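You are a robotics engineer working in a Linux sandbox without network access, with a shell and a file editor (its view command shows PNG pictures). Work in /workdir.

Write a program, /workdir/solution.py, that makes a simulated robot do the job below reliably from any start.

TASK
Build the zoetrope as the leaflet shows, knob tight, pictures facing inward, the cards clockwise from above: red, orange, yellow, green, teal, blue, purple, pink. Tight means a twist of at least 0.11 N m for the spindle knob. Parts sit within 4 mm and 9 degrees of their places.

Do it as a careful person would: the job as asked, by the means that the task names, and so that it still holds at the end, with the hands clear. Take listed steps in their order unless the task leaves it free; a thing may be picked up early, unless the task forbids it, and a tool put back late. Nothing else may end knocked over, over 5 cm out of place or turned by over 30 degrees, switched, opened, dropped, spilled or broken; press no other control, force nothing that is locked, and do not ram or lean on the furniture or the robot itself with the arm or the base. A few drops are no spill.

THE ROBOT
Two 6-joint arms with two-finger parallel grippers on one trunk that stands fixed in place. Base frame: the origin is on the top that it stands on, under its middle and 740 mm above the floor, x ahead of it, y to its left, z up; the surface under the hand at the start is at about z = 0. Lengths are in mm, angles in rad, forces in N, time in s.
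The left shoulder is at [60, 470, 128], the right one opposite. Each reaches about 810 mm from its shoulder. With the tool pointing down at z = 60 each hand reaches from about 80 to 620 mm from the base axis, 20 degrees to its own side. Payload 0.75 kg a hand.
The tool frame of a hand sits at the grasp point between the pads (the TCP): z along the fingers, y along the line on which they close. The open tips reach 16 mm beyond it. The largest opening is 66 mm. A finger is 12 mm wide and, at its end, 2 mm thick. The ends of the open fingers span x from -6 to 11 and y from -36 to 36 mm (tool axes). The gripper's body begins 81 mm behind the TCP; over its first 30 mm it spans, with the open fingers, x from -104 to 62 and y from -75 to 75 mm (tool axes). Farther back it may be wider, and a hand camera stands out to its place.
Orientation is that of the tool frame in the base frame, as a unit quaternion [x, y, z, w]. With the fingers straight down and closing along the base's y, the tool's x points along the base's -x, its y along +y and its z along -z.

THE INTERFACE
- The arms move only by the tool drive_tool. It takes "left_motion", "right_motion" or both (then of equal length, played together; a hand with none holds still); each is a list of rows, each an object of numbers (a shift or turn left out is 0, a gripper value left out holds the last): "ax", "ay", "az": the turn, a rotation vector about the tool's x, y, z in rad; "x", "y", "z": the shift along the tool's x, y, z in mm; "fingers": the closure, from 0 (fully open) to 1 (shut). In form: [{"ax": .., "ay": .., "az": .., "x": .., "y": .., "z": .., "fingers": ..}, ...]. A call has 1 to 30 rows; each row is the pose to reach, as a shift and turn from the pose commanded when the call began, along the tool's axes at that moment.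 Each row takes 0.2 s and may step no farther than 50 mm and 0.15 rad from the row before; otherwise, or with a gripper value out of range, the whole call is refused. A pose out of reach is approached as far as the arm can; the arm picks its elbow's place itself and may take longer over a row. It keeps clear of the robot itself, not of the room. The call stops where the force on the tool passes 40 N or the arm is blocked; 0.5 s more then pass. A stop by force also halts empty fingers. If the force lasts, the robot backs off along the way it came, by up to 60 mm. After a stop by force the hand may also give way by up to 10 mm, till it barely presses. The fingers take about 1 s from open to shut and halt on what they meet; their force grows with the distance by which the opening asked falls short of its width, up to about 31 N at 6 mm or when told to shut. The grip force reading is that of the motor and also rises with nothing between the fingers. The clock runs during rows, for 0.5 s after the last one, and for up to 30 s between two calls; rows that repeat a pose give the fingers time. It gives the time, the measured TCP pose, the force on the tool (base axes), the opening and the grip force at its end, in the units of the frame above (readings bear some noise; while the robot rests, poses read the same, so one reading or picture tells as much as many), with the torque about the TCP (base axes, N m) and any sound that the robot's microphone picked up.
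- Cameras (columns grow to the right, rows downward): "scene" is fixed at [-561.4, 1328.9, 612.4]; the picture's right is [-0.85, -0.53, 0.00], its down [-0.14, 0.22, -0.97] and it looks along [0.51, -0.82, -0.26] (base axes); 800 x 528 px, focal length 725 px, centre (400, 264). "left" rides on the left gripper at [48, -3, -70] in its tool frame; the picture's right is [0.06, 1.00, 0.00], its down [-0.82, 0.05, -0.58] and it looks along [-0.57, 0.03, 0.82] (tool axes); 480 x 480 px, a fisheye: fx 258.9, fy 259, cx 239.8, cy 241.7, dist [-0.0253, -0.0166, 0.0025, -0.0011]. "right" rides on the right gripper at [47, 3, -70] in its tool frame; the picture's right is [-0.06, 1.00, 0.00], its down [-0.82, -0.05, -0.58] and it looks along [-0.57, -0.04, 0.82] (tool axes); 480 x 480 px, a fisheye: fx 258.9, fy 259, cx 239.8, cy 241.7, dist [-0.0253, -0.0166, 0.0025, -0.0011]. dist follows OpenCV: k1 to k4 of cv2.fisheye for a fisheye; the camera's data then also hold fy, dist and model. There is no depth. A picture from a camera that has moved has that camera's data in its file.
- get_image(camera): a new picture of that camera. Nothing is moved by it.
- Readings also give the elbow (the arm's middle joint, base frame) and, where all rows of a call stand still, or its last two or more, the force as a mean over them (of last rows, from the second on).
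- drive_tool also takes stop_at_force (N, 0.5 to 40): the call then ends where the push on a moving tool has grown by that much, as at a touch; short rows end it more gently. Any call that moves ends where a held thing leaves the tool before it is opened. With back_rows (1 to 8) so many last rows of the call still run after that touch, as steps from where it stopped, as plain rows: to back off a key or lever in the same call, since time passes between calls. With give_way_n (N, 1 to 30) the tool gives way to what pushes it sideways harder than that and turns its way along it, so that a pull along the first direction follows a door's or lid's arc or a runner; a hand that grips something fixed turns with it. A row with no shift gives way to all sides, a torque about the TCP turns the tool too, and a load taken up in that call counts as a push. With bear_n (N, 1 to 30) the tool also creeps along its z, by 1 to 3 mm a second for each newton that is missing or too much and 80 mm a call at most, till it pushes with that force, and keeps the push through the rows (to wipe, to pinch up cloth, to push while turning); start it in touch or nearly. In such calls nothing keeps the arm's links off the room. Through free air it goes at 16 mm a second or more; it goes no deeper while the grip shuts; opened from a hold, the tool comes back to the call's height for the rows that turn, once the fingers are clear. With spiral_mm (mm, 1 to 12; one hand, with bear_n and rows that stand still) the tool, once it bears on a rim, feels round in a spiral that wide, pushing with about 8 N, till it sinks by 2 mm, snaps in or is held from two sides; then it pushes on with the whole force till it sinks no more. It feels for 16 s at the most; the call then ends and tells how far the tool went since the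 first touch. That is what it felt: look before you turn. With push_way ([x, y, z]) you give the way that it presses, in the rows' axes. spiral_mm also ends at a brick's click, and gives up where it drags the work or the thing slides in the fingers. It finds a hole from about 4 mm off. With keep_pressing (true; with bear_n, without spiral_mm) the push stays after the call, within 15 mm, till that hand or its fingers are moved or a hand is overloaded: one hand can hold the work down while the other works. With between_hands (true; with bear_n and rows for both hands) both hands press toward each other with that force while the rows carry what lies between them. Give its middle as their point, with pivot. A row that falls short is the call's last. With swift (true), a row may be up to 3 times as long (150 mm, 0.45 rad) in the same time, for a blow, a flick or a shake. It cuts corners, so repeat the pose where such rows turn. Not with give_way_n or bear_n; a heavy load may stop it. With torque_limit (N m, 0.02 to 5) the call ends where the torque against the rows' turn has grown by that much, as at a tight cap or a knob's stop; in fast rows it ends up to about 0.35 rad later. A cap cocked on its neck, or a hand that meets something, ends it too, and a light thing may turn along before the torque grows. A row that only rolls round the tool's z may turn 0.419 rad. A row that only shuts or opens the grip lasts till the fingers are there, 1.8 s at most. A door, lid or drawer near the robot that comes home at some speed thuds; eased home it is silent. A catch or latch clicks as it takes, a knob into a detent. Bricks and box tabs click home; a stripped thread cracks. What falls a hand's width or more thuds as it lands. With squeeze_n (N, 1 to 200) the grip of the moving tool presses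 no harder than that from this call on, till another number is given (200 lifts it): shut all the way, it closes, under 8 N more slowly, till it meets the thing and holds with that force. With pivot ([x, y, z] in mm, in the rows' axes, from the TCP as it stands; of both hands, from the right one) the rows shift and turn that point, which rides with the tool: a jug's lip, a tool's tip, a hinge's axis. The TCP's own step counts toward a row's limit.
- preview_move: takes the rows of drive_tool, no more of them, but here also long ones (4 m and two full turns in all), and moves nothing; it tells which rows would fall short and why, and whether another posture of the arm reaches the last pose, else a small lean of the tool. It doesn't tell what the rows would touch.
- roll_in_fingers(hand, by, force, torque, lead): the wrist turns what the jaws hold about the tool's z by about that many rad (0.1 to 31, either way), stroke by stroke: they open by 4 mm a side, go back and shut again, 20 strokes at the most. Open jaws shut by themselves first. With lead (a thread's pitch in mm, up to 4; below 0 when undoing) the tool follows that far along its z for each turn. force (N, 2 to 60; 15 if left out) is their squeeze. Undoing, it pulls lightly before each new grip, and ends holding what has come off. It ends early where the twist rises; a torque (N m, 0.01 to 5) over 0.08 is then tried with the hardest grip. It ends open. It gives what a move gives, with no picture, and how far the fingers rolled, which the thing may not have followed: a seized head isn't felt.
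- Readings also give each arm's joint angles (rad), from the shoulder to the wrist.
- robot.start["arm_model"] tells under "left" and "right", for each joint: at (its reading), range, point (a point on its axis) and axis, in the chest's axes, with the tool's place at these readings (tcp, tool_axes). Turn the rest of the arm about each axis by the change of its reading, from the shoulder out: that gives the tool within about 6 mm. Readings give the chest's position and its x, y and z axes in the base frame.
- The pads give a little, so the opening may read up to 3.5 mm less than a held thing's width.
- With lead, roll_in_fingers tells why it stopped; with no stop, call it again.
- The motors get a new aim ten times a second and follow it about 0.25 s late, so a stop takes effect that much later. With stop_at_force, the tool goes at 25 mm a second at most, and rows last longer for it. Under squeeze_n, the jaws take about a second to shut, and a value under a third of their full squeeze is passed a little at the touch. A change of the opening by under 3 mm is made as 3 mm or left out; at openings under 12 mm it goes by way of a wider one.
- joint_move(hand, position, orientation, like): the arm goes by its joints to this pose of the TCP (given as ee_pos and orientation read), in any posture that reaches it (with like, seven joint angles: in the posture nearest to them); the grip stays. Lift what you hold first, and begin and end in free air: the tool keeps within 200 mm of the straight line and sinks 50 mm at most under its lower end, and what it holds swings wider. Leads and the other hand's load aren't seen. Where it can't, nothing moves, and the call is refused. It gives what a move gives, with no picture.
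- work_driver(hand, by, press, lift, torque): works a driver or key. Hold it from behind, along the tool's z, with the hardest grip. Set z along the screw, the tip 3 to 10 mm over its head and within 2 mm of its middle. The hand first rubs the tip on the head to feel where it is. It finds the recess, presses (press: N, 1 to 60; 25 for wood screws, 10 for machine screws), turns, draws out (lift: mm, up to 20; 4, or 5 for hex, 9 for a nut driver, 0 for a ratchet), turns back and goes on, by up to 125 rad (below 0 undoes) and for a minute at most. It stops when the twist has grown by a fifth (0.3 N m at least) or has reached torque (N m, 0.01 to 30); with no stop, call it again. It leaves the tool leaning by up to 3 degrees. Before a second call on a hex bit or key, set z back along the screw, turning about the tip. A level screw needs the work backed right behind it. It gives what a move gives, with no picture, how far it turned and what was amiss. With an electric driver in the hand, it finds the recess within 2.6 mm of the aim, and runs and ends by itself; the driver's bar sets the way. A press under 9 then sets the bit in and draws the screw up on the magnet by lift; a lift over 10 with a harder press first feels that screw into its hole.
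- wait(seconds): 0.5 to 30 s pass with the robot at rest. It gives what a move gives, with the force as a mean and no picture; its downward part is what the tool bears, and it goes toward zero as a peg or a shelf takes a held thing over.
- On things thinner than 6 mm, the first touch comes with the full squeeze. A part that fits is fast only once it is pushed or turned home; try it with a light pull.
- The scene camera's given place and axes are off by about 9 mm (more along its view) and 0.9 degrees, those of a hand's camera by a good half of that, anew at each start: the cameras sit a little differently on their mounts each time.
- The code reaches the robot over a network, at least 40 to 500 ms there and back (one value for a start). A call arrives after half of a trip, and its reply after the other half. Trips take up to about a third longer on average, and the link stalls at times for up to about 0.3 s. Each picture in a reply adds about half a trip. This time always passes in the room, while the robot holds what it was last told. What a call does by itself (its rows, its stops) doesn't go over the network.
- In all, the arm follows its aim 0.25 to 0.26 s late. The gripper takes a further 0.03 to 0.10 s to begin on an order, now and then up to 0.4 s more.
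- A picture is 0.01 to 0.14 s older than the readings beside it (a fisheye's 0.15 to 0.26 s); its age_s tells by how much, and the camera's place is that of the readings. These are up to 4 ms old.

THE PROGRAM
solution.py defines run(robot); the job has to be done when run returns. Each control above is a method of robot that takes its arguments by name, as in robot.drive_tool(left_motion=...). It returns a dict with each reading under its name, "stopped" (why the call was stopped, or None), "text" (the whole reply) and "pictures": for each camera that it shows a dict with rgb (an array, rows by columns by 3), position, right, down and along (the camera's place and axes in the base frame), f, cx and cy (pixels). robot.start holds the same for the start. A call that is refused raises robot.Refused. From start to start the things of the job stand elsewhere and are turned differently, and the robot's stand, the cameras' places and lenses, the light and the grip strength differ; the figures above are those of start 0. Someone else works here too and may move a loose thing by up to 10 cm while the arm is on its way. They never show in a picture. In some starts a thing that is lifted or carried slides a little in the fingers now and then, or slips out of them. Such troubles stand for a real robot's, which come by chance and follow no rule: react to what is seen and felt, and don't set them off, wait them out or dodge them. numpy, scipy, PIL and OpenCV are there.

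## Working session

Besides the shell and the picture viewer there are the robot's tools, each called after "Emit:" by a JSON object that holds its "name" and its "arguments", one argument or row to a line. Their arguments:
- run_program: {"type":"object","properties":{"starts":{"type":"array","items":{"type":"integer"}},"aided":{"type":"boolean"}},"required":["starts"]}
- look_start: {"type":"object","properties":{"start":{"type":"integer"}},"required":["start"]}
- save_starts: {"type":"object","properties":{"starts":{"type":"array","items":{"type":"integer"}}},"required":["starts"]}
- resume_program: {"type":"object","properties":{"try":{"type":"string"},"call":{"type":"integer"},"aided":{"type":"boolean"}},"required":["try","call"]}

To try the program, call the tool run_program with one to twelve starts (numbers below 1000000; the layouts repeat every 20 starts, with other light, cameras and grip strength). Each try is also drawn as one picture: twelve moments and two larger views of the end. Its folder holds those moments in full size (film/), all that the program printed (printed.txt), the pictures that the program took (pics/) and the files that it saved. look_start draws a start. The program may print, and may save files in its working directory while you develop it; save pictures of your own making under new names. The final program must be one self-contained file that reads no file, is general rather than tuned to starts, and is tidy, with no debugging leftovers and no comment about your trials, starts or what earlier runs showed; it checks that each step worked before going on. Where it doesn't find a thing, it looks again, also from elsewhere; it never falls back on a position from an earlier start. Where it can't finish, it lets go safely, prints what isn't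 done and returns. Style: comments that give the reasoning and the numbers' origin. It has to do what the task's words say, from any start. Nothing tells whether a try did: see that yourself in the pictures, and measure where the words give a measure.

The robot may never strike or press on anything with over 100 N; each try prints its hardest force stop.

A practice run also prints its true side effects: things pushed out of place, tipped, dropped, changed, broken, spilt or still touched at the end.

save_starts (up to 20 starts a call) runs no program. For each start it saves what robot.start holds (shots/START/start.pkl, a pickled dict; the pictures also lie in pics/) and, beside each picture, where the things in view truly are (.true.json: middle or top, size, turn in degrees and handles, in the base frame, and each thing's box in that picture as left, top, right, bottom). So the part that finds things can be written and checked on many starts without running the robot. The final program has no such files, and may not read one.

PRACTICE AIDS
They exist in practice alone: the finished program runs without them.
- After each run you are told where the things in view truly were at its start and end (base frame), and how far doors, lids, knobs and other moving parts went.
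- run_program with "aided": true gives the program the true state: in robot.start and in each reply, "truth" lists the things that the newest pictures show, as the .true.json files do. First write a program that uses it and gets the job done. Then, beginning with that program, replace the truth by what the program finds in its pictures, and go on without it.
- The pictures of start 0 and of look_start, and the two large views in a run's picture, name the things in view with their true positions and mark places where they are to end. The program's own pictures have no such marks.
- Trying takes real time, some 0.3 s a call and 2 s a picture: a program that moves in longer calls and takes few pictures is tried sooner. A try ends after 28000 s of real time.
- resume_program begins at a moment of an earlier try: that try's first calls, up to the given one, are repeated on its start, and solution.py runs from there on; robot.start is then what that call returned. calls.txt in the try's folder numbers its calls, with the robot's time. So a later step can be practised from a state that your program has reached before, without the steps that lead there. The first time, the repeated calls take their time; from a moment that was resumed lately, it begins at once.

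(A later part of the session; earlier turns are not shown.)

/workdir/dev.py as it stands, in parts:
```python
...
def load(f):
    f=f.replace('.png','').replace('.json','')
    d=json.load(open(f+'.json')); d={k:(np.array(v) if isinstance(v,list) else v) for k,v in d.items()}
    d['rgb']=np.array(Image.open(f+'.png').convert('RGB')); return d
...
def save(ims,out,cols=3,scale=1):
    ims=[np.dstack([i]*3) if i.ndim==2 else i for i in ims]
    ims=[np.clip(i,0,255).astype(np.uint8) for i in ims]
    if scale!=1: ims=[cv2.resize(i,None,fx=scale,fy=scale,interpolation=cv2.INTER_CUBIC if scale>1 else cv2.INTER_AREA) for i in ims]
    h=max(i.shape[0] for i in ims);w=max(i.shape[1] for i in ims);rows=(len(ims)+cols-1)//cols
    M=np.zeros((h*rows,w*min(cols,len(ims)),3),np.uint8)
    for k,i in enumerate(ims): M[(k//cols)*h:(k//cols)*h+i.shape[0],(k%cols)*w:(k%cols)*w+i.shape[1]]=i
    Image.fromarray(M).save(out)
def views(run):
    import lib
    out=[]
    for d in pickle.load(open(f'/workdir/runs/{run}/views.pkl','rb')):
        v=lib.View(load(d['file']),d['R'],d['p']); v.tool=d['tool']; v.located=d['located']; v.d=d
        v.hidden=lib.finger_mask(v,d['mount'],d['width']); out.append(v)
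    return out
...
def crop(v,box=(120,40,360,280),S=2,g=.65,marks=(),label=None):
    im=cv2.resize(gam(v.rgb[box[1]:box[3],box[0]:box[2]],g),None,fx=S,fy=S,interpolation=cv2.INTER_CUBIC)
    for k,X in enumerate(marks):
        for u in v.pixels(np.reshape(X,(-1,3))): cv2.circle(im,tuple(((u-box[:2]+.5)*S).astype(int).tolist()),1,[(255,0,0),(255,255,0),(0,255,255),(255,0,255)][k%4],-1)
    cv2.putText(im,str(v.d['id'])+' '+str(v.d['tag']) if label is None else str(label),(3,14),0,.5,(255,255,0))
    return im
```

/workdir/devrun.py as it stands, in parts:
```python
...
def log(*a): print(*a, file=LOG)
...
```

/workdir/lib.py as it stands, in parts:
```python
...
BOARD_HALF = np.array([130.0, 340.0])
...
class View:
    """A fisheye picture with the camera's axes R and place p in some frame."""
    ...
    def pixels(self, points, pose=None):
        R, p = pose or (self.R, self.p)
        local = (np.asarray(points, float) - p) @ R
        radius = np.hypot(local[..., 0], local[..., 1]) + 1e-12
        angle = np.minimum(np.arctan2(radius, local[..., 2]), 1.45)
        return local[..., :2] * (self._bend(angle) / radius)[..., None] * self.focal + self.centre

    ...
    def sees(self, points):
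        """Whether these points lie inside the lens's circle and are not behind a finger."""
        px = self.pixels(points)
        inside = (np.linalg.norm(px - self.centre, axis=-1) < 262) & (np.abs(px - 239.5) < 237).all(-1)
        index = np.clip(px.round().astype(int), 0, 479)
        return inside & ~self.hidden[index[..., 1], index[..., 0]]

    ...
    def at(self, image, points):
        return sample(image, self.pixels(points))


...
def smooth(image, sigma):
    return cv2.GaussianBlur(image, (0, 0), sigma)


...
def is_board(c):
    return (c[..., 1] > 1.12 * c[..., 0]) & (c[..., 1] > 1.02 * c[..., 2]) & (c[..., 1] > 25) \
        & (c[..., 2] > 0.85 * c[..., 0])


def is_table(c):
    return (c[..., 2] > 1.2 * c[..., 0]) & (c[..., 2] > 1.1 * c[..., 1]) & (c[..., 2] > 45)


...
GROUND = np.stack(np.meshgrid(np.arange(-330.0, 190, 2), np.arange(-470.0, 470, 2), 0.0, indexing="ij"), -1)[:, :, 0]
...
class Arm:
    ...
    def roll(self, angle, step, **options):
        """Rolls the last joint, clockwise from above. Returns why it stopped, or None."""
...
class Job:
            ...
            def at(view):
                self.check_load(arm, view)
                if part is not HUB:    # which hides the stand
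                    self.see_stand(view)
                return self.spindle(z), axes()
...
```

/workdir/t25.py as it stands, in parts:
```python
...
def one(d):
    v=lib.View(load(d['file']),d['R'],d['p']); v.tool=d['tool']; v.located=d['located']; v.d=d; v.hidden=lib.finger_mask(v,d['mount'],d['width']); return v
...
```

```bash
cd /workdir; cat t44.py t25.py dev.py devhook.py devrun.py ed.py; ls runs/035_start112 | head -20; ls shots
```

```text
from dev import *
import lib; from lib import *
np.set_printoptions(precision=1,suppress=True,linewidth=200)
class R: start=pickle.load(open('shots/100/start.pkl','rb'))
job=Job(R); arm=job.right
fs=sorted(glob.glob('runs/031_start100/pics/*_right.png'),key=lambda f:int(os.path.basename(f).split('_')[0]))
def setq(pic):
    C=Rotation.from_matrix(np.c_[pic['right'],pic['down'],pic['along']]).as_matrix(); Rt=C@arm.stated_mount[0].T; pt=pic['position']-Rt@arm.stated_mount[1]
    best=None
    for q in (arm.q.copy(),arm.q_model.copy()):
        for _ in range(80):
            p,Rr,Jj=arm._chain(q); s=np.linalg.solve(Jj,np.r_[pt-p,rotvec(Rt@Rr.T)]); q=q+s/max(1,np.abs(s).max()/.3)
        if np.abs(s).max()<1e-5 and q[2]>0: q[5]=wrap(q[5]); arm.q=q; return
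    print('IK?')
shots=[]
for f,w in zip(fs[:5],(66,66,66,39.8,19.7)):
    pic=load(f); setq(pic); arm.width=w; shots.append((arm.look(pic),w))
arm.mount=fit_mount(shots,arm.stated_mount); print(arm.mount[1]-arm.stated_mount[1])
out={}
for f in fs[5:40:3]+fs[-48:-6]:
    n=int(os.path.basename(f).split('_')[0]); pic=load(f); setq(pic); arm.width=2 if n>760 else 66 if n==748 else 20 if n>750 else 40
    v=arm.look(pic); v.d=dict(id=n,tag=''); out[n]=(f,v.R,v.p,v.tool,v.located,arm.width)
    if n>700: print(n,v.located,v.tool[0],v.tool[0]-arm.pose()[0])
pickle.dump((out,arm.mount),open('t44.pkl','wb'))
from dev import *
from lib import *
import lib,sys,pickle
np.set_printoptions(precision=1,suppress=True,linewidth=200)
def one(d):
    v=lib.View(load(d['file']),d['R'],d['p']); v.tool=d['tool']; v.located=d['located']; v.d=d; v.hidden=lib.finger_mask(v,d['mount'],d['width']); return v
def cases(run):
    D=pickle.load(open(f'runs/{run}/views.pkl','rb')); L=open(f'runs/{run}/log.txt').read()
    o=np.r_[D[0]['truth']['zoetrope kit board']['centre'][:2],0]
    for b in L.split('CHECKPOINT '):
        c=b.split()[0] if b.strip() else ''
        if c not in CARDS or 'insert_card' not in b: continue
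        g=int(re.findall(r'line_up -> v(\d+)',b[:b.index('insert_card')])[-1]); ins=b[b.index('insert_card'):]
        top=np.array(D[g]['truth'][c+' picture card']['centre'])-o+[0,0,40]
        h=within(D[g]['tool'],(top,np.eye(3))); up=unit(h[1][:,2]*[1,0,1]); n=np.array([0,np.sign(h[1][1,0]),0]); prior=(h[0]*[1,0,1],np.c_[n,np.cross(up,n),up])
        first=ins.split('lower')[0]; ids=[int(x) for x in re.findall(r'look \w+ -> v(\d+)',first)]
        cen=np.array([within(D[i]['tool'],(np.array(D[i]['truth'][c+' picture card']['centre'])-o,np.eye(3)))[0] for i in ids])
        yield c,D,ids,prior,cen
if __name__=='__main__':
  ims=[]
  for run in ['021_start3','021_start5','022_start1','022_start2','022_start4','022_start7','022_start8']:
    for c,D,ids,prior,cen in cases(run):
        d=(cen.mean(0)-(prior[0]-40*prior[1][:,2]))@prior[1]; v=one(D[ids[0]]); f=fit_held_card(v,prior,PINCH); e=((f[0]-40*f[1][:,2])-cen.mean(0))@prior[1]
        if run[-1] in '378' or abs(d[1:]).max()>2: print(run[-1],c,D[ids[0]]['hand'][0],'true-prior(n,t,up)',d,'tilt',D[ids[0]]['truth'][c+' picture card']['tilt'],'fit-true',e)
        if run in('022_start8','022_start7') and c in('teal','blue','green'):
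            p=(cen.mean(0)+40*prior[1][:,2],prior[1]); vh=v.from_hand(); s=np.sign(within(p,(vh.p,vh.R))[0][1])
            ims.append(crop(vh,(205,70,275,330),4,marks=[p[0]+np.array([[x,y*s,z] for x in(-1.5,1.5) for y,z in((-22,0),(22,0),(22,-72),(22,-36))])@p[1].T]))
  save(ims,'v/a.png',6)
import json,numpy as np,cv2,pickle,glob,os,re
from PIL import Image
def load(f):
    f=f.replace('.png','').replace('.json','')
    d=json.load(open(f+'.json')); d={k:(np.array(v) if isinstance(v,list) else v) for k,v in d.items()}
    d['rgb']=np.array(Image.open(f+'.png').convert('RGB')); return d
def truth(i):
    t={}
    for c in ('scene','left','right'):
        for th in json.load(open(f'/workdir/shots/{i%20}/pics/000_{c}.true.json'))['things']: t[th['name']]=th
    return t
def save(ims,out,cols=3,scale=1):
    ims=[np.dstack([i]*3) if i.ndim==2 else i for i in ims]
    ims=[np.clip(i,0,255).astype(np.uint8) for i in ims]
    if scale!=1: ims=[cv2.resize(i,None,fx=scale,fy=scale,interpolation=cv2.INTER_CUBIC if scale>1 else cv2.INTER_AREA) for i in ims]
    h=max(i.shape[0] for i in ims);w=max(i.shape[1] for i in ims);rows=(len(ims)+cols-1)//cols
    M=np.zeros((h*rows,w*min(cols,len(ims)),3),np.uint8)
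    for k,i in enumerate(ims): M[(k//cols)*h:(k//cols)*h+i.shape[0],(k%cols)*w:(k%cols)*w+i.shape[1]]=i
    Image.fromarray(M).save(out)
def views(run):
    import lib
    out=[]
    for d in pickle.load(open(f'/workdir/runs/{run}/views.pkl','rb')):
        v=lib.View(load(d['file']),d['R'],d['p']); v.tool=d['tool']; v.located=d['located']; v.d=d
        v.hidden=lib.finger_mask(v,d['mount'],d['width']); out.append(v)
    return out
def gam(im,g=.65): return (255*(np.clip(im,0,255)/255)**g).astype(np.uint8)
def rectify(v,c,ex,ey,half,res,g=.6,tick=10):
    a=np.arange(-half[0],half[0],res); b=np.arange(-half[1],half[1],res)
    X=np.array(c,float)+a[None,:,None]*np.array(ex)+b[:,None,None]*np.array(ey)
    u=v.pixels(X).astype(np.float32)
    im=cv2.remap(gam(v.rgb,g),u[...,0],u[...,1],cv2.INTER_CUBIC)
    if tick:
      for k in range(-int(half[0]//tick)*tick,int(half[0]),tick):
        x=int((k+half[0])/res); cv2.line(im,(x,0),(x,8),(255,255,0)); cv2.putText(im,str(k),(x-8,20),0,.35,(255,255,0))
      for k in range(-int(half[1]//tick)*tick,int(half[1]),tick):
        x=int((k+half[1])/res); cv2.line(im,(0,x),(8,x),(255,255,0)); cv2.putText(im,str(k),(10,x+4),0,.35,(255,255,0))
    return im
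def crop(v,box=(120,40,360,280),S=2,g=.65,marks=(),label=None):
    im=cv2.resize(gam(v.rgb[box[1]:box[3],box[0]:box[2]],g),None,fx=S,fy=S,interpolation=cv2.INTER_CUBIC)
    for k,X in enumerate(marks):
        for u in v.pixels(np.reshape(X,(-1,3))): cv2.circle(im,tuple(((u-box[:2]+.5)*S).astype(int).tolist()),1,[(255,0,0),(255,255,0),(0,255,255),(255,0,255)][k%4],-1)
    cv2.putText(im,str(v.d['id'])+' '+str(v.d['tag']) if label is None else str(label),(3,14),0,.5,(255,255,0))
    return im


# ======== DEV ONLY ========
import pickle, os, time, traceback, glob
np.set_printoptions(precision=1, suppress=True, linewidth=200)
class Spy:
    def __init__(s, robot): s.r = robot; s.start = robot.start; s.Refused = robot.Refused; s.n = 0; s.npic = 0; s.truth = {}; s.t = 0; s.eat(robot.start)
    def eat(s, r):
        for t in r.get('truth') or []: s.truth[t['name']] = t
        s.t = r.get('time_s', s.t)
    def __getattr__(s, name):
        if name.startswith('__') or name == 'r': raise AttributeError(name)
        def call(**k):
            r = getattr(s.r, name)(**k); s.n += 1; s.eat(r)
            if name == 'get_image': s.npic += 1
            extra = [l for l in r['text'].split('\n') if not l.startswith(('time_s', 'left_', 'right_', 'chest', 'left joints', 'right joints', 'taken'))]
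            if (extra or r['stopped']) and name != 'preview_move': log('    [%d %s %.0fs]' % (s.n, name, s.t), r['stopped'] or '', ' | '.join(extra)[:400])
            return r
        return call
    def __getstate__(s): return dict(n=s.n, truth=s.truth, t=s.t, npic=s.npic, o=s.__dict__.get('o'))
    def __setstate__(s, d): s.__dict__.update(d)
VIEWS = []
_look = Arm.look
def _devlook(self, picture=None):
    v = _look(self, picture)
    fs = sorted(glob.glob('pics/*_%s.png' % self.hand), key=lambda f: int(os.path.basename(f).split('_')[0]))
    v.id = len(VIEWS)
    VIEWS.append(dict(id=v.id, hand=self.hand, file=os.path.abspath(fs[-1 if picture is None else 0]) if fs else None, R=v.R, p=v.p, tool=v.tool, located=v.located, mount=self.mount, width=self.width, n=self.robot.n, pred=self.pose(), q=self.q, truth=dict(self.robot.truth), tag=getattr(self, 'tag', '')))
    pickle.dump(VIEWS, open('views.pkl', 'wb'))
    return v
Arm.look = _devlook
def tilt(R): return np.degrees(np.r_[R[0, 2], R[1, 2], np.arctan2(-R[0, 1], R[1, 1])])
def checkpoint(obj, spy, name):
    def conv(o):
        if isinstance(o, (Arm, Calibration)) or type(o).__name__ in ('Job', 'Spy', 'Part', 'Card', 'Grip'):
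            if id(o) in memo: return ('ref', memo[id(o)])
            memo[id(o)] = len(memo); k = memo[id(o)]
            d = o.__getstate__() if isinstance(o, Spy) else o.__dict__
            return ('obj', k, type(o).__name__, {a: conv(b) for a, b in d.items() if a != 'reply'})
        if isinstance(o, View): return ('val', None)
        if isinstance(o, Round): return ('round', o.name)
        if isinstance(o, dict): return ('items', [(conv(a), conv(b)) for a, b in o.items()])
        if isinstance(o, dict): return ('dict', {a: conv(b) for a, b in o.items()})
        if isinstance(o, list): return ('list', [conv(b) for b in o])
        return ('val', o)
    memo = {}
    pickle.dump(conv(obj), open('ck_%s.pkl' % name, 'wb')); log('CHECKPOINT', name, 'call', spy.n, 't', spy.t)
def restore(path, robot):
    memo = {}
    def conv(t):
        if t[0] == 'ref': return memo[t[1]]
        if t[0] == 'obj':
            o = object.__new__(globals()[t[2]]); memo[t[1]] = o
            o.__dict__.update({a: conv(b) for a, b in t[3].items()})
            if t[2] == 'Spy': o.__dict__.update(r=robot, start=robot.start, Refused=robot.Refused)
            if t[2] == 'Arm': o.reply = robot.start
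            return o
        if t[0] == 'round': return {p.name: p for p in (COLLAR, HUB, KNOB)}[t[1]]
        if t[0] == 'items': return {conv(a): conv(b) for a, b in t[1]}
        if t[0] == 'dict': return {a: conv(b) for a, b in t[1].items()}
        if t[0] == 'list': return [conv(b) for b in t[1]]
        return t[1]
    return conv(pickle.load(open(path, 'rb')))
import sys, functools
LOG = open('log.txt', 'a', buffering=1)
def log(*a): print(*a, file=LOG)
def fmt(x):
    if isinstance(x, Arm): return x.hand
    if isinstance(x, Round): return x.name
    if isinstance(x, View): return 'v%s' % getattr(x, 'id', '?')
    if isinstance(x, np.ndarray) and x.shape == (3, 3): return 'R' + str(tilt(x))
    if isinstance(x, np.ndarray): return str(x) if x.size < 9 else 'arr'
    if isinstance(x, (tuple, list)): return '(' + ' '.join(fmt(a) for a in x[:4]) + ')'
    if isinstance(x, float): return '%.3f' % x
    if callable(x): return ''
    return str(x)
DEPTH = [0]; JOB = [None]
def trace(cls, name, pre=True, extra=None):
    f = getattr(cls, name)
    def g(self, *a, **k):
        sp = JOB[0].robot; ind = '  ' * DEPTH[0]; head = '%s%s %s' % (ind, name, ' '.join(fmt(x) for x in a))
        if pre: log(head, '[call %d t %.0f]' % (sp.n, sp.t))
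        DEPTH[0] += 1
        try: r = f(self, *a, **k)
        except Trouble as e: log(ind + name, 'TROUBLE', e); raise
        finally: DEPTH[0] -= 1
        if r is not None or not pre or extra: log(head if not pre else ind + name, '->', fmt(r), extra(self, r, *a) if extra else '')
        return r
    setattr(cls, name, g)
def truth_of(name):
    sp = JOB[0].robot
    for n, t in sp.truth.items():
        if n.startswith(name + ' ') or n.endswith(' ' + name): return 'T:%s y%d t%d' % (np.array(t['centre']) - sp.o, t['yaw'], t['tilt'])
    return ''
def lname(a): return a.load if isinstance(a.load, str) else a.load.name if a.load else None
for n in 'survey search pick set_down put_on_spindle mount screw_down work_down tighten turn_table pick_card insert_card add_card line_up see_ring recover straighten straighten_ring'.split():
    if hasattr(Job, n): trace(Job, n)
trace(Job, 'choose_grasp', False); trace(Job, 'sight', False, lambda j, r, v, p: truth_of(p.name)); trace(Job, 'close_on', False); trace(Job, 'twist', False)
trace(Job, 'height_on_spindle', False, lambda j, r, v, p: truth_of(p.name))
trace(Job, 'check_load', False, lambda j, r, a, v: '%s lean %.1f at %s %s' % (a.held[0], lean_for(a.held[1][:, 2]) / DEG, compose(v.tool, a.held)[0], truth_of(a.load.name)))
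trace(Job, 'see_stand', False, lambda j, r, v, *a: '%s %s' % (np.round(j.stand[0][:2], 2).tolist(), '' if j.table is None else '%s %.1f %s' % (tilt(j.table[1]), j.table[0][2], truth_of('turntable'))))
trace(Job, 'look', False, lambda j, r, a: '%s %s%s %s w%.1f %s' % ('' if r.located else 'UNLOC', r.tool[0], tilt(r.tool[1]), 'PRED %s' % (r.tool[0] - a.pose()[0]) if np.abs(r.tool[0] - a.pose()[0]).max() > .7 else '', a.width, truth_of(lname(a)) if a.load else ''))
trace(Arm, 'grip', False); trace(Arm, 'roll', False); trace(Arm, 'passes', False); trace(Job, 'lower', False)
_move = Arm.move
def _m(self, *g, **k):
    _move(self, *g, **k); log('  ' * DEPTH[0] + 'move', self.hand, fmt(g[-1]), k.get('stride', ''), 'err', self.pose()[0] - g[-1][0])
Arm.move = _m
_fs = follow_slide
def follow_slide(v, pose):
    r = _fs(v, pose)
    if np.linalg.norm(r[0] - pose[0]) > 2: log("  " * DEPTH[0] + "SLID", r[0] - pose[0])
    return r
_fhc = fit_held_card
def fit_held_card(v, pose, pinch):
    r = _fhc(v, pose, pinch); log('  ' * DEPTH[0] + 'held card', r[0], 'foot', r[0] - 80 * r[1][:, 2]); return r
_st = card_lean
def card_lean(v, c, pose):
    r = _st(v, c, pose)
    if r is None or abs(r) > 2 * DEG: log('  ring', c, None if r is None else round(r / DEG, 1), truth_of(c))
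    return r
LAST = [False]; _steps = Job.steps
def _s(self):
    for name, step in _steps(self):
        if name not in self.done and not LAST[0]:
            if name == STOP: raise Trouble('dev stop')
            checkpoint(self, self.robot, name.split()[0]); log('KNOB', truth_of('knob'))
        yield name, step
Job.steps = _s
_work = Job.work
def _w(self):
    try: _work(self)
    finally: LAST[0] = True
Job.work = _w
_Job = Job; STOP = None; RESUME = None
_run = run
def run(robot):
    global Job
    if RESUME: j = restore(RESUME, robot)
    else:
        sp = Spy(robot); sp.o = np.r_[sp.truth['zoetrope kit board']['centre'][:2], 0] if sp.truth else 0; j = _Job(sp)
    JOB[0] = j; _Job.__new__ = lambda cls, r=None: j; _Job.__init__ = lambda s, r: None
    try: _run(j.robot)
    except Exception: log(traceback.format_exc()); print(traceback.format_exc()[-600:])
    log('END', j.done, j.robot.n, j.robot.t, j.robot.npic)
REC = []; TAG = ['']
_send = Arm._send
def _rs(self, commands, opening=None, **k):
    q0, t0, c0 = self.q, self.robot.t, self.command
    r = _send(self, commands, opening, **k)
    st = traceback.extract_stack(limit=8); REC.append(dict(hand=self.hand, t0=t0, t=self.robot.t, q0=q0, q=self.q, c0=c0, c=np.array(commands), by=[f.name for f in st], stride=TAG[0], path=PATH[0], fr=self._friction(self.q), load=lname(self), stop=r))
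    PATH[0] = None
    return r
Arm._send = _rs
PATH = [None]; _fol = Arm._follow
def _rf(self, path, *a, **k): PATH[0] = np.array(path); return _fol(self, path, *a, **k)
Arm._follow = _rf
_mv = Arm.move
def _rm(self, *g, **k):
    TAG[0] = k.get('stride', 28)
    try: return _mv(self, *g, **k)
    finally: TAG[0] = 0
Arm.move = _rm
_run2 = run
def run(robot):
    try: _run2(robot)
    finally: pickle.dump(REC, open('rec.pkl', 'wb'))
_press = Arm.press
def _p(self, g, *a):
    _press(self, g, *a); log('  ' * DEPTH[0] + 'move', self.hand, fmt(g), '3.0', 'err', self.pose()[0] - g[0])
Arm.press = _p
def sub(f,a,b,n=1):
    s=open(f).read(); assert s.count(a)>=1,(f,a); assert n==0 or s.count(a)==n,(s.count(a),a); open(f,'w').write(s.replace(a,b))
def between(f,a,b,new):
    s=open(f).read(); i=s.index(a); j=s.index(b,i) if b else len(s); open(f,'w').write(s[:i]+new+s[j:])
H,V,P,A,J=['/workdir/src/'+n for n in 'p0_head.py p1_view.py p2_parts.py p3_arm.py p4_job.py'.split()]
calls.txt
ck_collar.pkl
ck_room.pkl
ck_survey.pkl
ck_turntable.pkl
film
film.png
log.txt
pics
printed.txt
rec.pkl
solution.py
views.pkl
0
1
10
100
101
109
11
12
13
14
15
16
17
18
19
2
3
4
5
6
7
8
9
```

```bash
cd /workdir; cat > t50.py <<'E'
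from t25 import *
D=pickle.load(open('runs/035_start112/views.pkl','rb'))
print(D[0]['truth']['zoetrope kit board'])
ims=[]
for d in D[:12]:
    v=one(d); print(d['id'],d['hand'],d['located'],d['p'],'tool',d['tool'][0],'pred',d['pred'][0])
    c=np.array([[-130,-340,7],[130,-340,7],[130,340,7],[-130,340,7.]])
    t=np.linspace(0,1,80)[:,None,None]; o=(c+t*(np.roll(c,-1,0)-c)).reshape(-1,3)
    ims.append(crop(v,(0,0,480,480),1,marks=[o[v.sees(o)]]))
save(ims,'v/a.png',4)
E
python3 t50.py
```

```text
{'name': 'zoetrope kit board', 'centre': [348.0, -49.0, 13.0], 'size': [680.0, 260.0, 25.0], 'yaw': -90.0, 'tilt': 0, 'foot_top_z': [0.0, 25.0]}
0 left True [-66.7 125.3 295.7] tool [-24.7 126.5 221.5] pred [-24.6 126.4 221.8]
1 right True [ -90.4 -128.8  315.4] tool [ -43.3 -133.8  245.8] pred [ -43.7 -133.6  245.6]
2 left True [-56.9 194.  260.3] tool [-19.1 166.5 189.1] pred [-19.1 166.5 189.1]
3 left True [-103.6  204.6  268.7] tool [-56.4 207.2 197.8] pred [-56.5 207.2 198.1]
4 left True [-94.6 358.  269.5] tool [-68.2 318.4 198.8] pred [-68.2 318.4 199.1]
5 right True [  41.4 -236.4  271.4] tool [  88.3 -240.7  201.6] pred [  86.7 -240.5  200.7]
6 right True [-115.4 -199.2  269.5] tool [ -68.1 -203.1  200. ] pred [ -68.3 -203.3  200. ]
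7 right True [-127.5  -45.4  269.5] tool [-132.4  -91.3  199.2] pred [-132.4  -91.4  199.1]
8 right True [-20.3 -69.2 247.7] tool [ 12.9 -37.  177.3] pred [ 12.3 -37.4 177.4]
9 right True [-193.3  -93.   200.5] tool [-179.3  -51.4  125.2] pred [-180.4  -52.4  125.2]
10 right True [-159.   -59.8  184.8] tool [-200.2  -13.8  123.3] pred [-204.3  -14.7  120.4]
11 right True [-204.5 -105.3  189.1] tool [-203.4  -42.7  128.3] pred [-204.9  -41.7  126.9]
```

View /workdir/v/a.png

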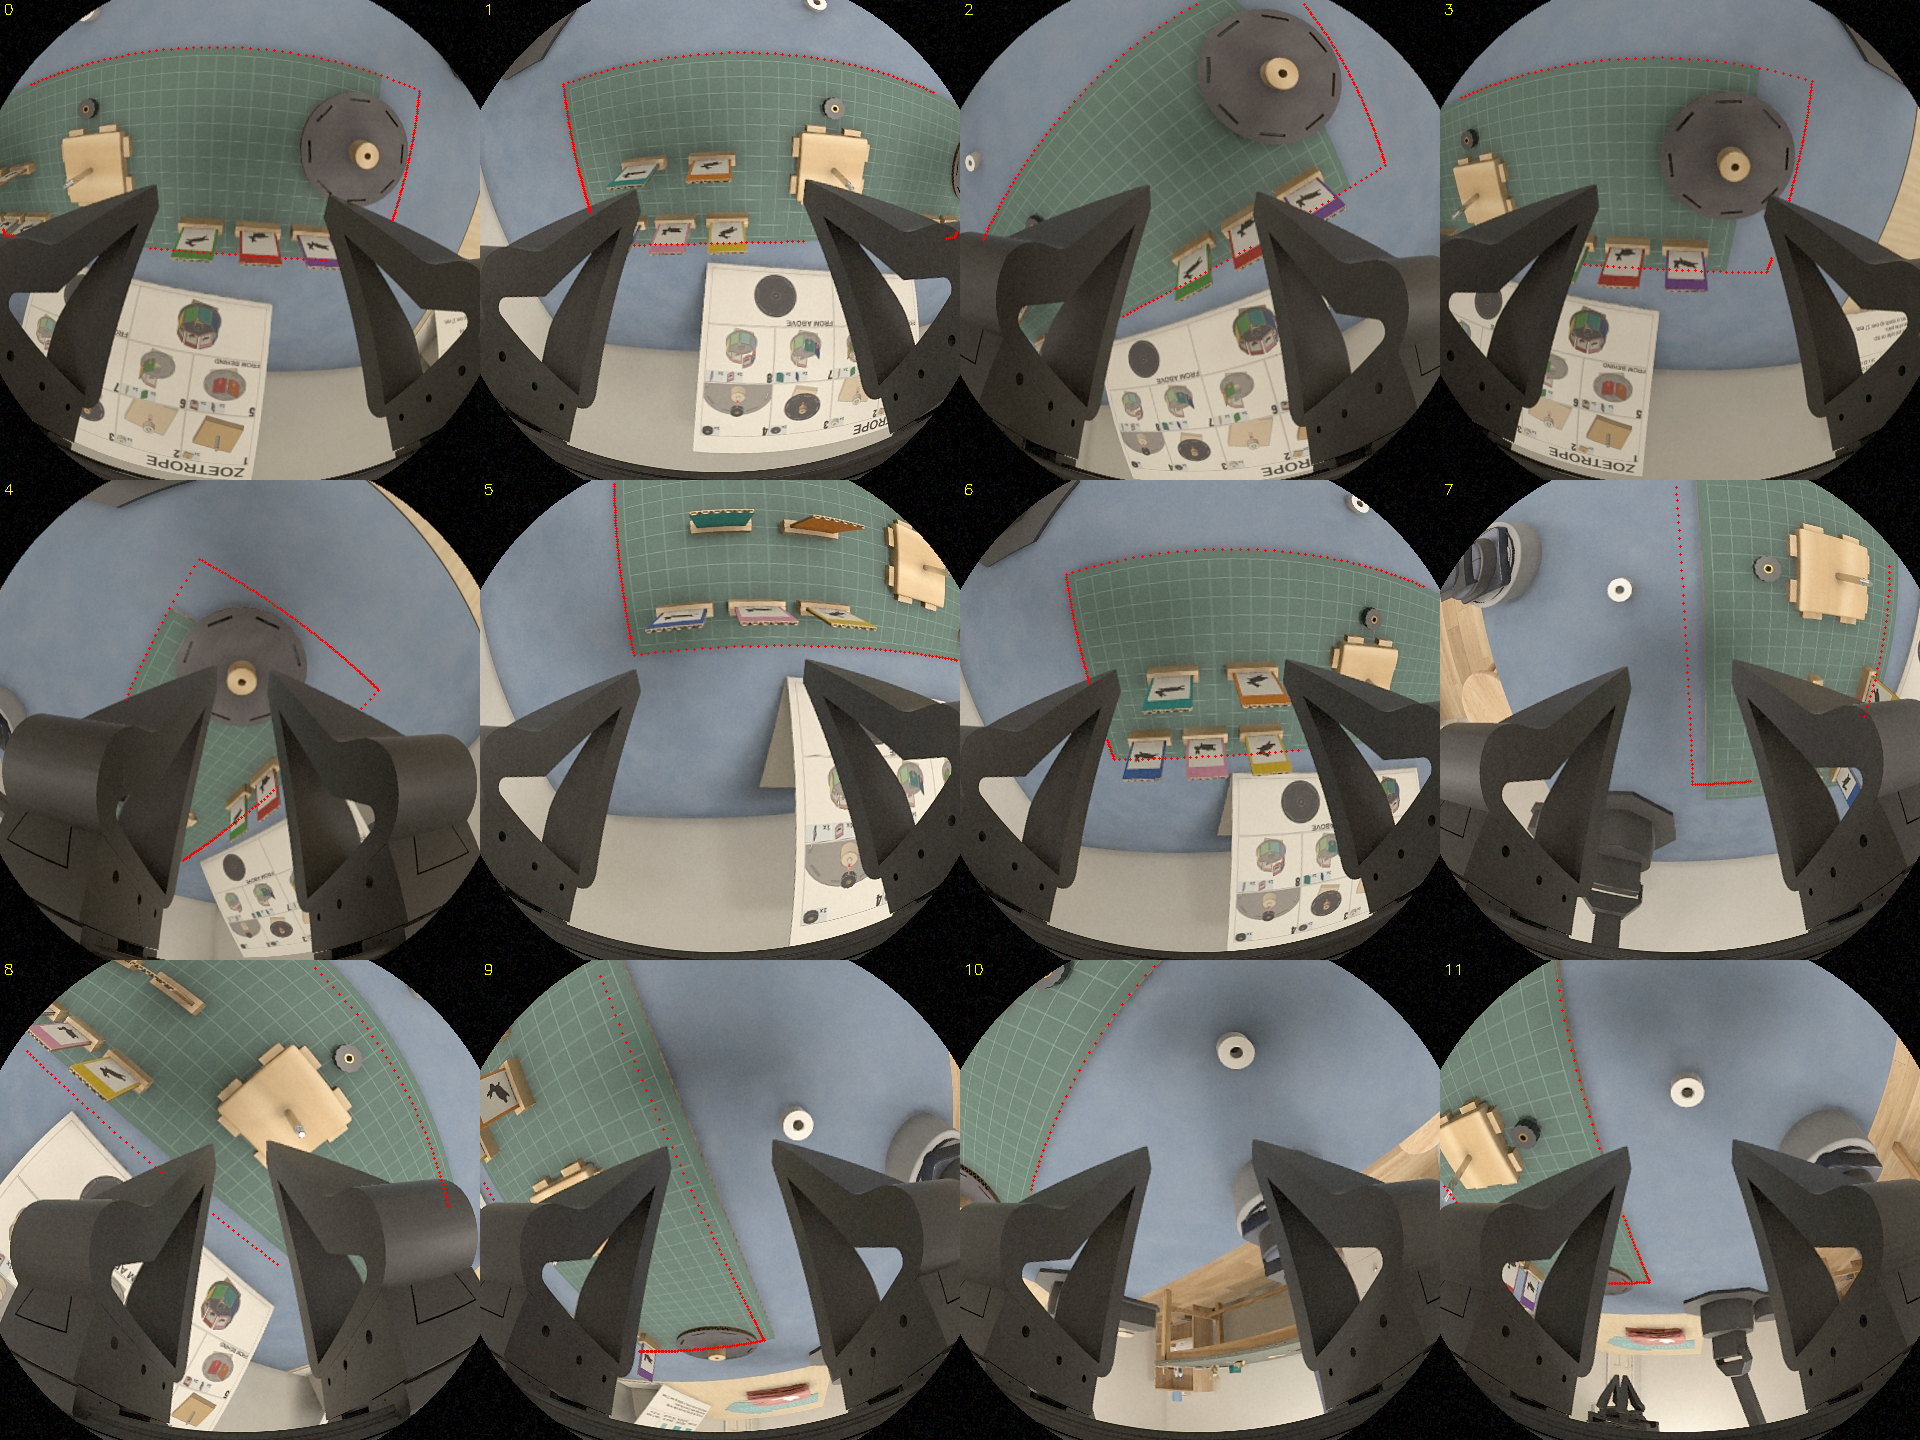

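Emit:
{"name": "save_starts", "arguments": {
  "starts": [112]
}}

```text
shots/112: start.pkl, pics/000_scene.true.json, pics/000_right.true.json, pics/000_left.true.json
```

```bash
cd /workdir; cat > t51.py <<'E'
from t25 import *
D=pickle.load(open('runs/035_start112/views.pkl','rb'))
ims=[]
for d in [D[i] for i in (0,1,2,3,7,8)]:
    v=one(d); c=smooth(v.rgb,1.5)
    im=v.rgb.copy(); im[is_table(c)]=(0,0,255); im[is_board(c)]=(0,255,0); ims.append(im)
    print(d['id'],c[20,240],c[100,240], np.median(c[is_board(c)],0))
save(ims,'v/a.png',3)
E
python3 t51.py
```

```text
0 [ 94.1 102.5 111.5] [53.  66.6 53.5] [55.8 69.3 56.4]
1 [108.  119.2 131.9] [64.1 80.6 67.6] [68.5 85.4 71.8]
2 [55.5 69.6 57.2] [36.  43.7 35.3] [56.5 70.4 57.5]
3 [ 87.8  94.9 101.7] [40.6 50.5 40.8] [54.7 68.4 55.8]
7 [103.4 115.4 127.5] [ 97.8 106.3 116.9] [71.3 89.2 74.9]
8 [66.7 84.  70.5] [48.2 58.3 48.4] [69.1 85.9 72.1]
```

View /workdir/v/a.png

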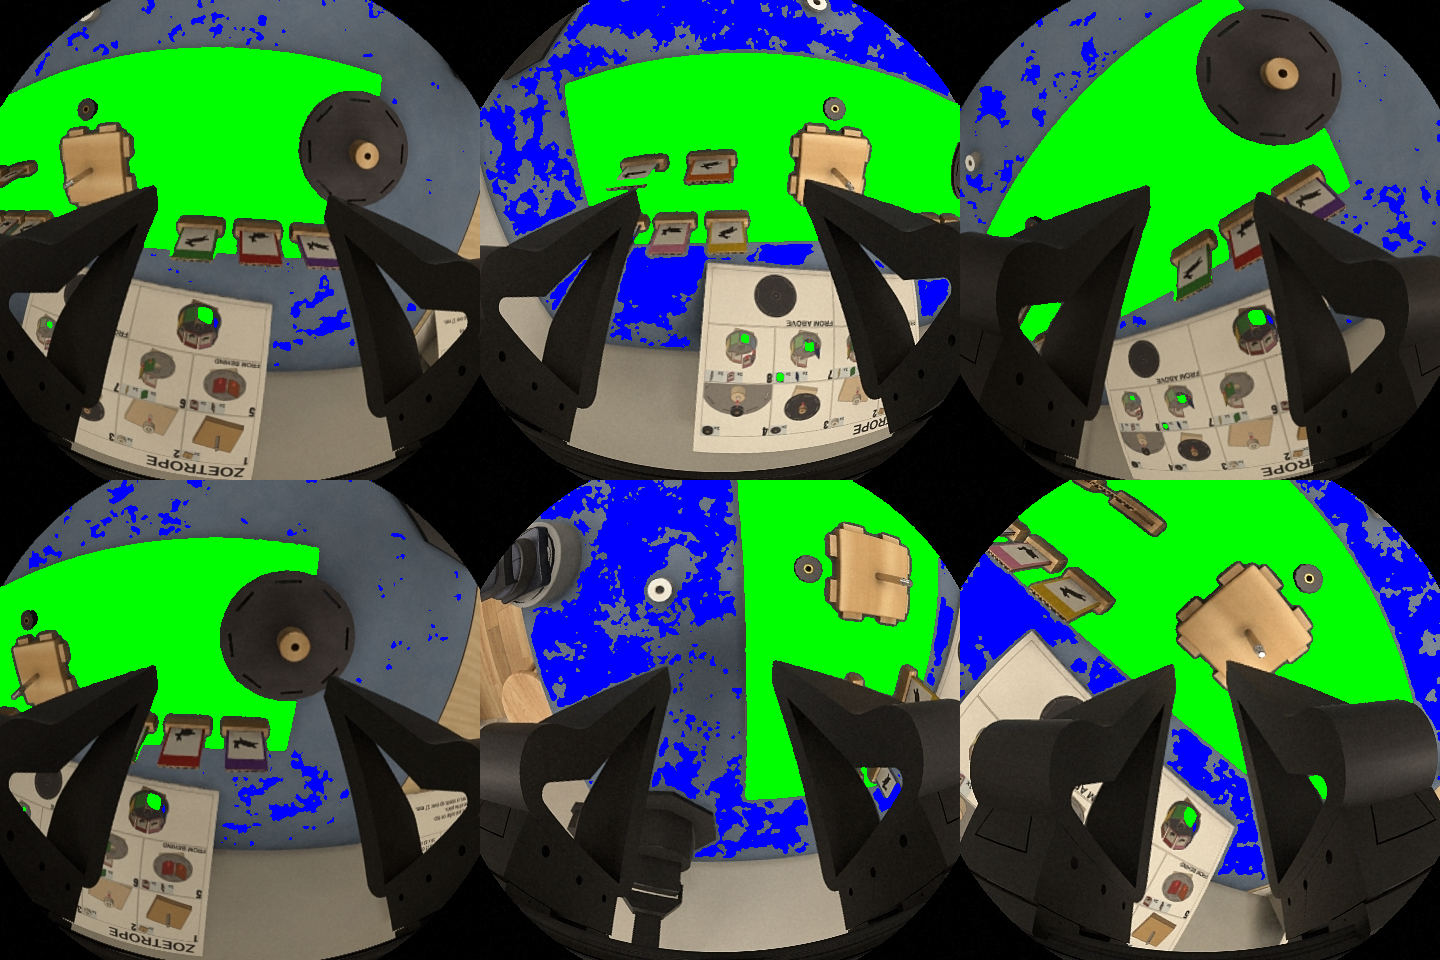

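Emit:
{"name": "save_starts", "arguments": {
  "starts": [500,501,502,503,504,505,506,507,508,509,510,511,512,513,514,515,516,517,518,519]
}}

```text
shots/500: start.pkl, pics/000_scene.true.json, pics/000_right.true.json, pics/000_left.true.json
shots/501: start.pkl, pics/000_scene.true.json, pics/000_right.true.json, pics/000_left.true.json
shots/502: start.pkl, pics/000_scene.true.json, pics/000_right.true.json, pics/000_left.true.json
shots/503: start.pkl, pics/000_scene.true.json, pics/000_right.true.json, pics/000_left.true.json
shots/504: start.pkl, pics/000_scene.true.json, pics/000_right.true.json, pics/000_left.true.json
shots/505: start.pkl, pics/000_scene.true.json, pics/000_right.true.json, pics/000_left.true.json
shots/506: start.pkl, pics/000_scene.true.json, pics/000_right.true.json, pics/000_left.true.json
shots/507: start.pkl, pics/000_scene.true.json, pics/000_right.true.json, pics/000_left.true.json
shots/508: start.pkl, pics/000_scene.true.json, pics/000_right.true.json, pics/000_left.true.json
shots/509: start.pkl, pics/000_scene.true.json, pics/000_right.true.json, pics/000_left.true.json
shots/510: start.pkl, pics/000_scene.true.json, pics/000_right.true.json, pics/000_left.true.json
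shots/511: start.pkl, pics/000_scene.true.json, pics/000_right.true.json, pics/000_left.true.json
shots/512: start.pkl, pics/000_scene.true.json, pics/000_right.true.json, pics/000_left.true.json
shots/513: start.pkl, pics/000_scene.true.json, pics/000_right.true.json, pics/000_left.true.json
shots/514: start.pkl, pics/000_scene.true.json, pics/000_right.true.json, pics/000_left.true.json
shots/515: start.pkl, pics/000_scene.true.json, pics/000_right.true.json, pics/000_left.true.json
shots/516: start.pkl, pics/000_scene.true.json, pics/000_right.true.json, pics/000_left.true.json
shots/517: start.pkl, pics/000_scene.true.json, pics/000_right.true.json, pics/000_left.true.json
shots/518: start.pkl, pics/000_scene.true.json, pics/000_right.true.json, pics/000_left.true.json
shots/519: start.pkl, pics/000_scene.true.json, pics/000_right.true.json, pics/000_left.true.json
```

Emit:
{"name": "save_starts", "arguments": {
  "starts": [520,521,522,523,524,525,526,527,528,529,530,531,532,533,534,535,536,537,538,539]
}}

```text
shots/520: start.pkl, pics/000_scene.true.json, pics/000_right.true.json, pics/000_left.true.json
shots/521: start.pkl, pics/000_scene.true.json, pics/000_right.true.json, pics/000_left.true.json
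shots/522: start.pkl, pics/000_scene.true.json, pics/000_right.true.json, pics/000_left.true.json
shots/523: start.pkl, pics/000_scene.true.json, pics/000_right.true.json, pics/000_left.true.json
shots/524: start.pkl, pics/000_scene.true.json, pics/000_right.true.json, pics/000_left.true.json
shots/525: start.pkl, pics/000_scene.true.json, pics/000_right.true.json, pics/000_left.true.json
shots/526: start.pkl, pics/000_scene.true.json, pics/000_right.true.json, pics/000_left.true.json
shots/527: start.pkl, pics/000_scene.true.json, pics/000_right.true.json, pics/000_left.true.json
shots/528: start.pkl, pics/000_scene.true.json, pics/000_right.true.json, pics/000_left.true.json
shots/529: start.pkl, pics/000_scene.true.json, pics/000_right.true.json, pics/000_left.true.json
shots/530: start.pkl, pics/000_scene.true.json, pics/000_right.true.json, pics/000_left.true.json
shots/531: start.pkl, pics/000_scene.true.json, pics/000_right.true.json, pics/000_left.true.json
shots/532: start.pkl, pics/000_scene.true.json, pics/000_right.true.json, pics/000_left.true.json
shots/533: start.pkl, pics/000_scene.true.json, pics/000_right.true.json, pics/000_left.true.json
shots/534: start.pkl, pics/000_scene.true.json, pics/000_right.true.json, pics/000_left.true.json
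shots/535: start.pkl, pics/000_scene.true.json, pics/000_right.true.json, pics/000_left.true.json
shots/536: start.pkl, pics/000_scene.true.json, pics/000_right.true.json, pics/000_left.true.json
shots/537: start.pkl, pics/000_scene.true.json, pics/000_right.true.json, pics/000_left.true.json
shots/538: start.pkl, pics/000_scene.true.json, pics/000_right.true.json, pics/000_left.true.json
shots/539: start.pkl, pics/000_scene.true.json, pics/000_right.true.json, pics/000_left.true.json
```

Emit:
{"name": "save_starts", "arguments": {
  "starts": [540,541,542,543,544,545,546,547,548,549,550,551,552,553,554,555,556,557,558,559]
}}

```text
shots/540: start.pkl, pics/000_scene.true.json, pics/000_right.true.json, pics/000_left.true.json
shots/541: start.pkl, pics/000_scene.true.json, pics/000_right.true.json, pics/000_left.true.json
shots/542: start.pkl, pics/000_scene.true.json, pics/000_right.true.json, pics/000_left.true.json
shots/543: start.pkl, pics/000_scene.true.json, pics/000_right.true.json, pics/000_left.true.json
shots/544: start.pkl, pics/000_scene.true.json, pics/000_right.true.json, pics/000_left.true.json
shots/545: start.pkl, pics/000_scene.true.json, pics/000_right.true.json, pics/000_left.true.json
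shots/546: start.pkl, pics/000_scene.true.json, pics/000_right.true.json, pics/000_left.true.json
shots/547: start.pkl, pics/000_scene.true.json, pics/000_right.true.json, pics/000_left.true.json
shots/548: start.pkl, pics/000_scene.true.json, pics/000_right.true.json, pics/000_left.true.json
shots/549: start.pkl, pics/000_scene.true.json, pics/000_right.true.json, pics/000_left.true.json
shots/550: start.pkl, pics/000_scene.true.json, pics/000_right.true.json, pics/000_left.true.json
shots/551: start.pkl, pics/000_scene.true.json, pics/000_right.true.json, pics/000_left.true.json
shots/552: start.pkl, pics/000_scene.true.json, pics/000_right.true.json, pics/000_left.true.json
shots/553: start.pkl, pics/000_scene.true.json, pics/000_right.true.json, pics/000_left.true.json
shots/554: start.pkl, pics/000_scene.true.json, pics/000_right.true.json, pics/000_left.true.json
shots/555: start.pkl, pics/000_scene.true.json, pics/000_right.true.json, pics/000_left.true.json
shots/556: start.pkl, pics/000_scene.true.json, pics/000_right.true.json, pics/000_left.true.json
shots/557: start.pkl, pics/000_scene.true.json, pics/000_right.true.json, pics/000_left.true.json
shots/558: start.pkl, pics/000_scene.true.json, pics/000_right.true.json, pics/000_left.true.json
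shots/559: start.pkl, pics/000_scene.true.json, pics/000_right.true.json, pics/000_left.true.json
```

```bash
cd /workdir; cat > t52.py <<'E'
from dev import *
import lib; from lib import *
np.set_printoptions(precision=3,suppress=True,linewidth=200)
rows=[]
for s in sorted(map(int,os.listdir('shots'))):
    S=pickle.load(open(f'shots/{s}/start.pkl','rb'))
    T={}
    for c in ('scene','left','right'):
        for th in json.load(open(f'shots/{s}/pics/000_{c}.true.json'))['things']: T[th['name']]=th
    o=np.r_[T['zoetrope kit board']['centre'][:2],0]
    for h in ('left','right'):
        pic=S['pictures'][h]; v=View(pic,np.c_[pic['right'],pic['down'],pic['along']],np.array(pic['position'])-o)
        c=smooth(v.rgb,1.5); t=np.log(c[...,::2]+1)-np.log(c[...,1:2]+1)
        G=GROUND[::2,::2]; sh=v.sees(G)&(v.pixels(G)[...,1]<180)
        b=sh&(np.abs(G[...,:2])<BOARD_HALF-30).all(-1); tb=sh&(G[...,0]<-170)&(G[...,0]>-260)
        tt=v.at(t,G); cc=v.at(c,G)
        rows.append((s,h=='left',*np.median(tt[b],0),*(np.median(tt[tb],0) if tb.sum()>100 else (np.nan,)*2),np.median(cc[b][:,1]),is_board(cc[b]).mean(),is_table(cc[tb]).mean() if tb.sum()>100 else np.nan))
R=np.array(rows); np.save('casts.npy',R)
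for k,n in enumerate('br bb tr tb g isb ist'.split()): print(n,np.nanpercentile(R[:,2+k],[0,2,10,50,90,98,100]))
print('greenness',np.percentile(-R[:,2]-R[:,3],[0,2,10,50,90,98,100]),'warm',np.percentile(R[:,2]-R[:,3],[0,2,10,50,90,98,100]))
print('table-board',np.nanpercentile(R[:,4:6]-R[:,2:4],[0,2,10,50,90,98,100],axis=0).T)
print(R[np.argsort(R[:,2]-R[:,3])][[0,1,2,3,4,5,-6,-5,-4,-3,-2,-1]])
print(R[np.argsort(-R[:,2]-R[:,3])][[0,1,2,3,-3,-2,-1]])
E
python3 t52.py
```

```text
br [-0.346 -0.328 -0.303 -0.26  -0.222 -0.189 -0.168]
bb [-0.207 -0.18  -0.156 -0.125 -0.084 -0.055 -0.023]
tr [-0.229 -0.213 -0.183 -0.144 -0.106 -0.09  -0.08 ]
tb [0.081 0.093 0.113 0.145 0.188 0.207 0.208]
g [ 54.091  70.669  79.681  94.022 113.127 123.84  133.197]
isb [0.4   0.566 0.623 0.726 0.792 0.819 0.88 ]
ist [0.038 0.422 0.769 0.921 1.    1.    1.   ]
greenness [0.304 0.321 0.347 0.383 0.42  0.437 0.458] warm [-0.284 -0.261 -0.212 -0.14  -0.073 -0.03  -0.01 ]
table-board [[0.082 0.093 0.106 0.119 0.126 0.13  0.131]
 [0.251 0.252 0.259 0.267 0.278 0.284 0.288]]
[[543.      1.     -0.342  -0.058  -0.217   0.208  97.484   0.787   0.984]
 [555.      0.     -0.316  -0.045  -0.197   0.206  97.533   0.668   0.892]
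 [553.      1.     -0.346  -0.081  -0.229   0.191  84.158   0.641   1.   ]
 [518.      0.     -0.286  -0.023     nan     nan 102.642   0.4       nan]
 [525.      1.     -0.326  -0.068  -0.213   0.192 108.946   0.726   1.   ]
 [  8.      0.     -0.309  -0.053  -0.188   0.203  94.717   0.679   0.818]
 [540.      1.     -0.215  -0.177  -0.09    0.094  84.854   0.795   0.437]
 [548.      1.     -0.168  -0.136     nan     nan  89.05    0.666     nan]
 [529.      0.     -0.174  -0.144  -0.08    0.125  92.32    0.565   0.843]
 [516.      0.     -0.206  -0.182     nan     nan  84.259   0.822     nan]
 [544.      1.     -0.184  -0.166     nan     nan 105.473   0.599     nan]
 [112.      1.     -0.217  -0.207  -0.089   0.081  68.592   0.757   0.038]]
[[548.      1.     -0.168  -0.136     nan     nan  89.05    0.666     nan]
 [518.      0.     -0.286  -0.023     nan     nan 102.642   0.4       nan]
 [549.      0.     -0.177  -0.139  -0.095   0.133  88.067   0.555   0.964]
 [529.      0.     -0.174  -0.144  -0.08    0.125  92.32    0.565   0.843]
 [541.      1.     -0.316  -0.124     nan     nan  94.818   0.717     nan]
 [550.      1.     -0.341  -0.104     nan     nan  91.526   0.769     nan]
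 [510.      0.     -0.289  -0.169  -0.159   0.092 119.13    0.88    0.357]]
```

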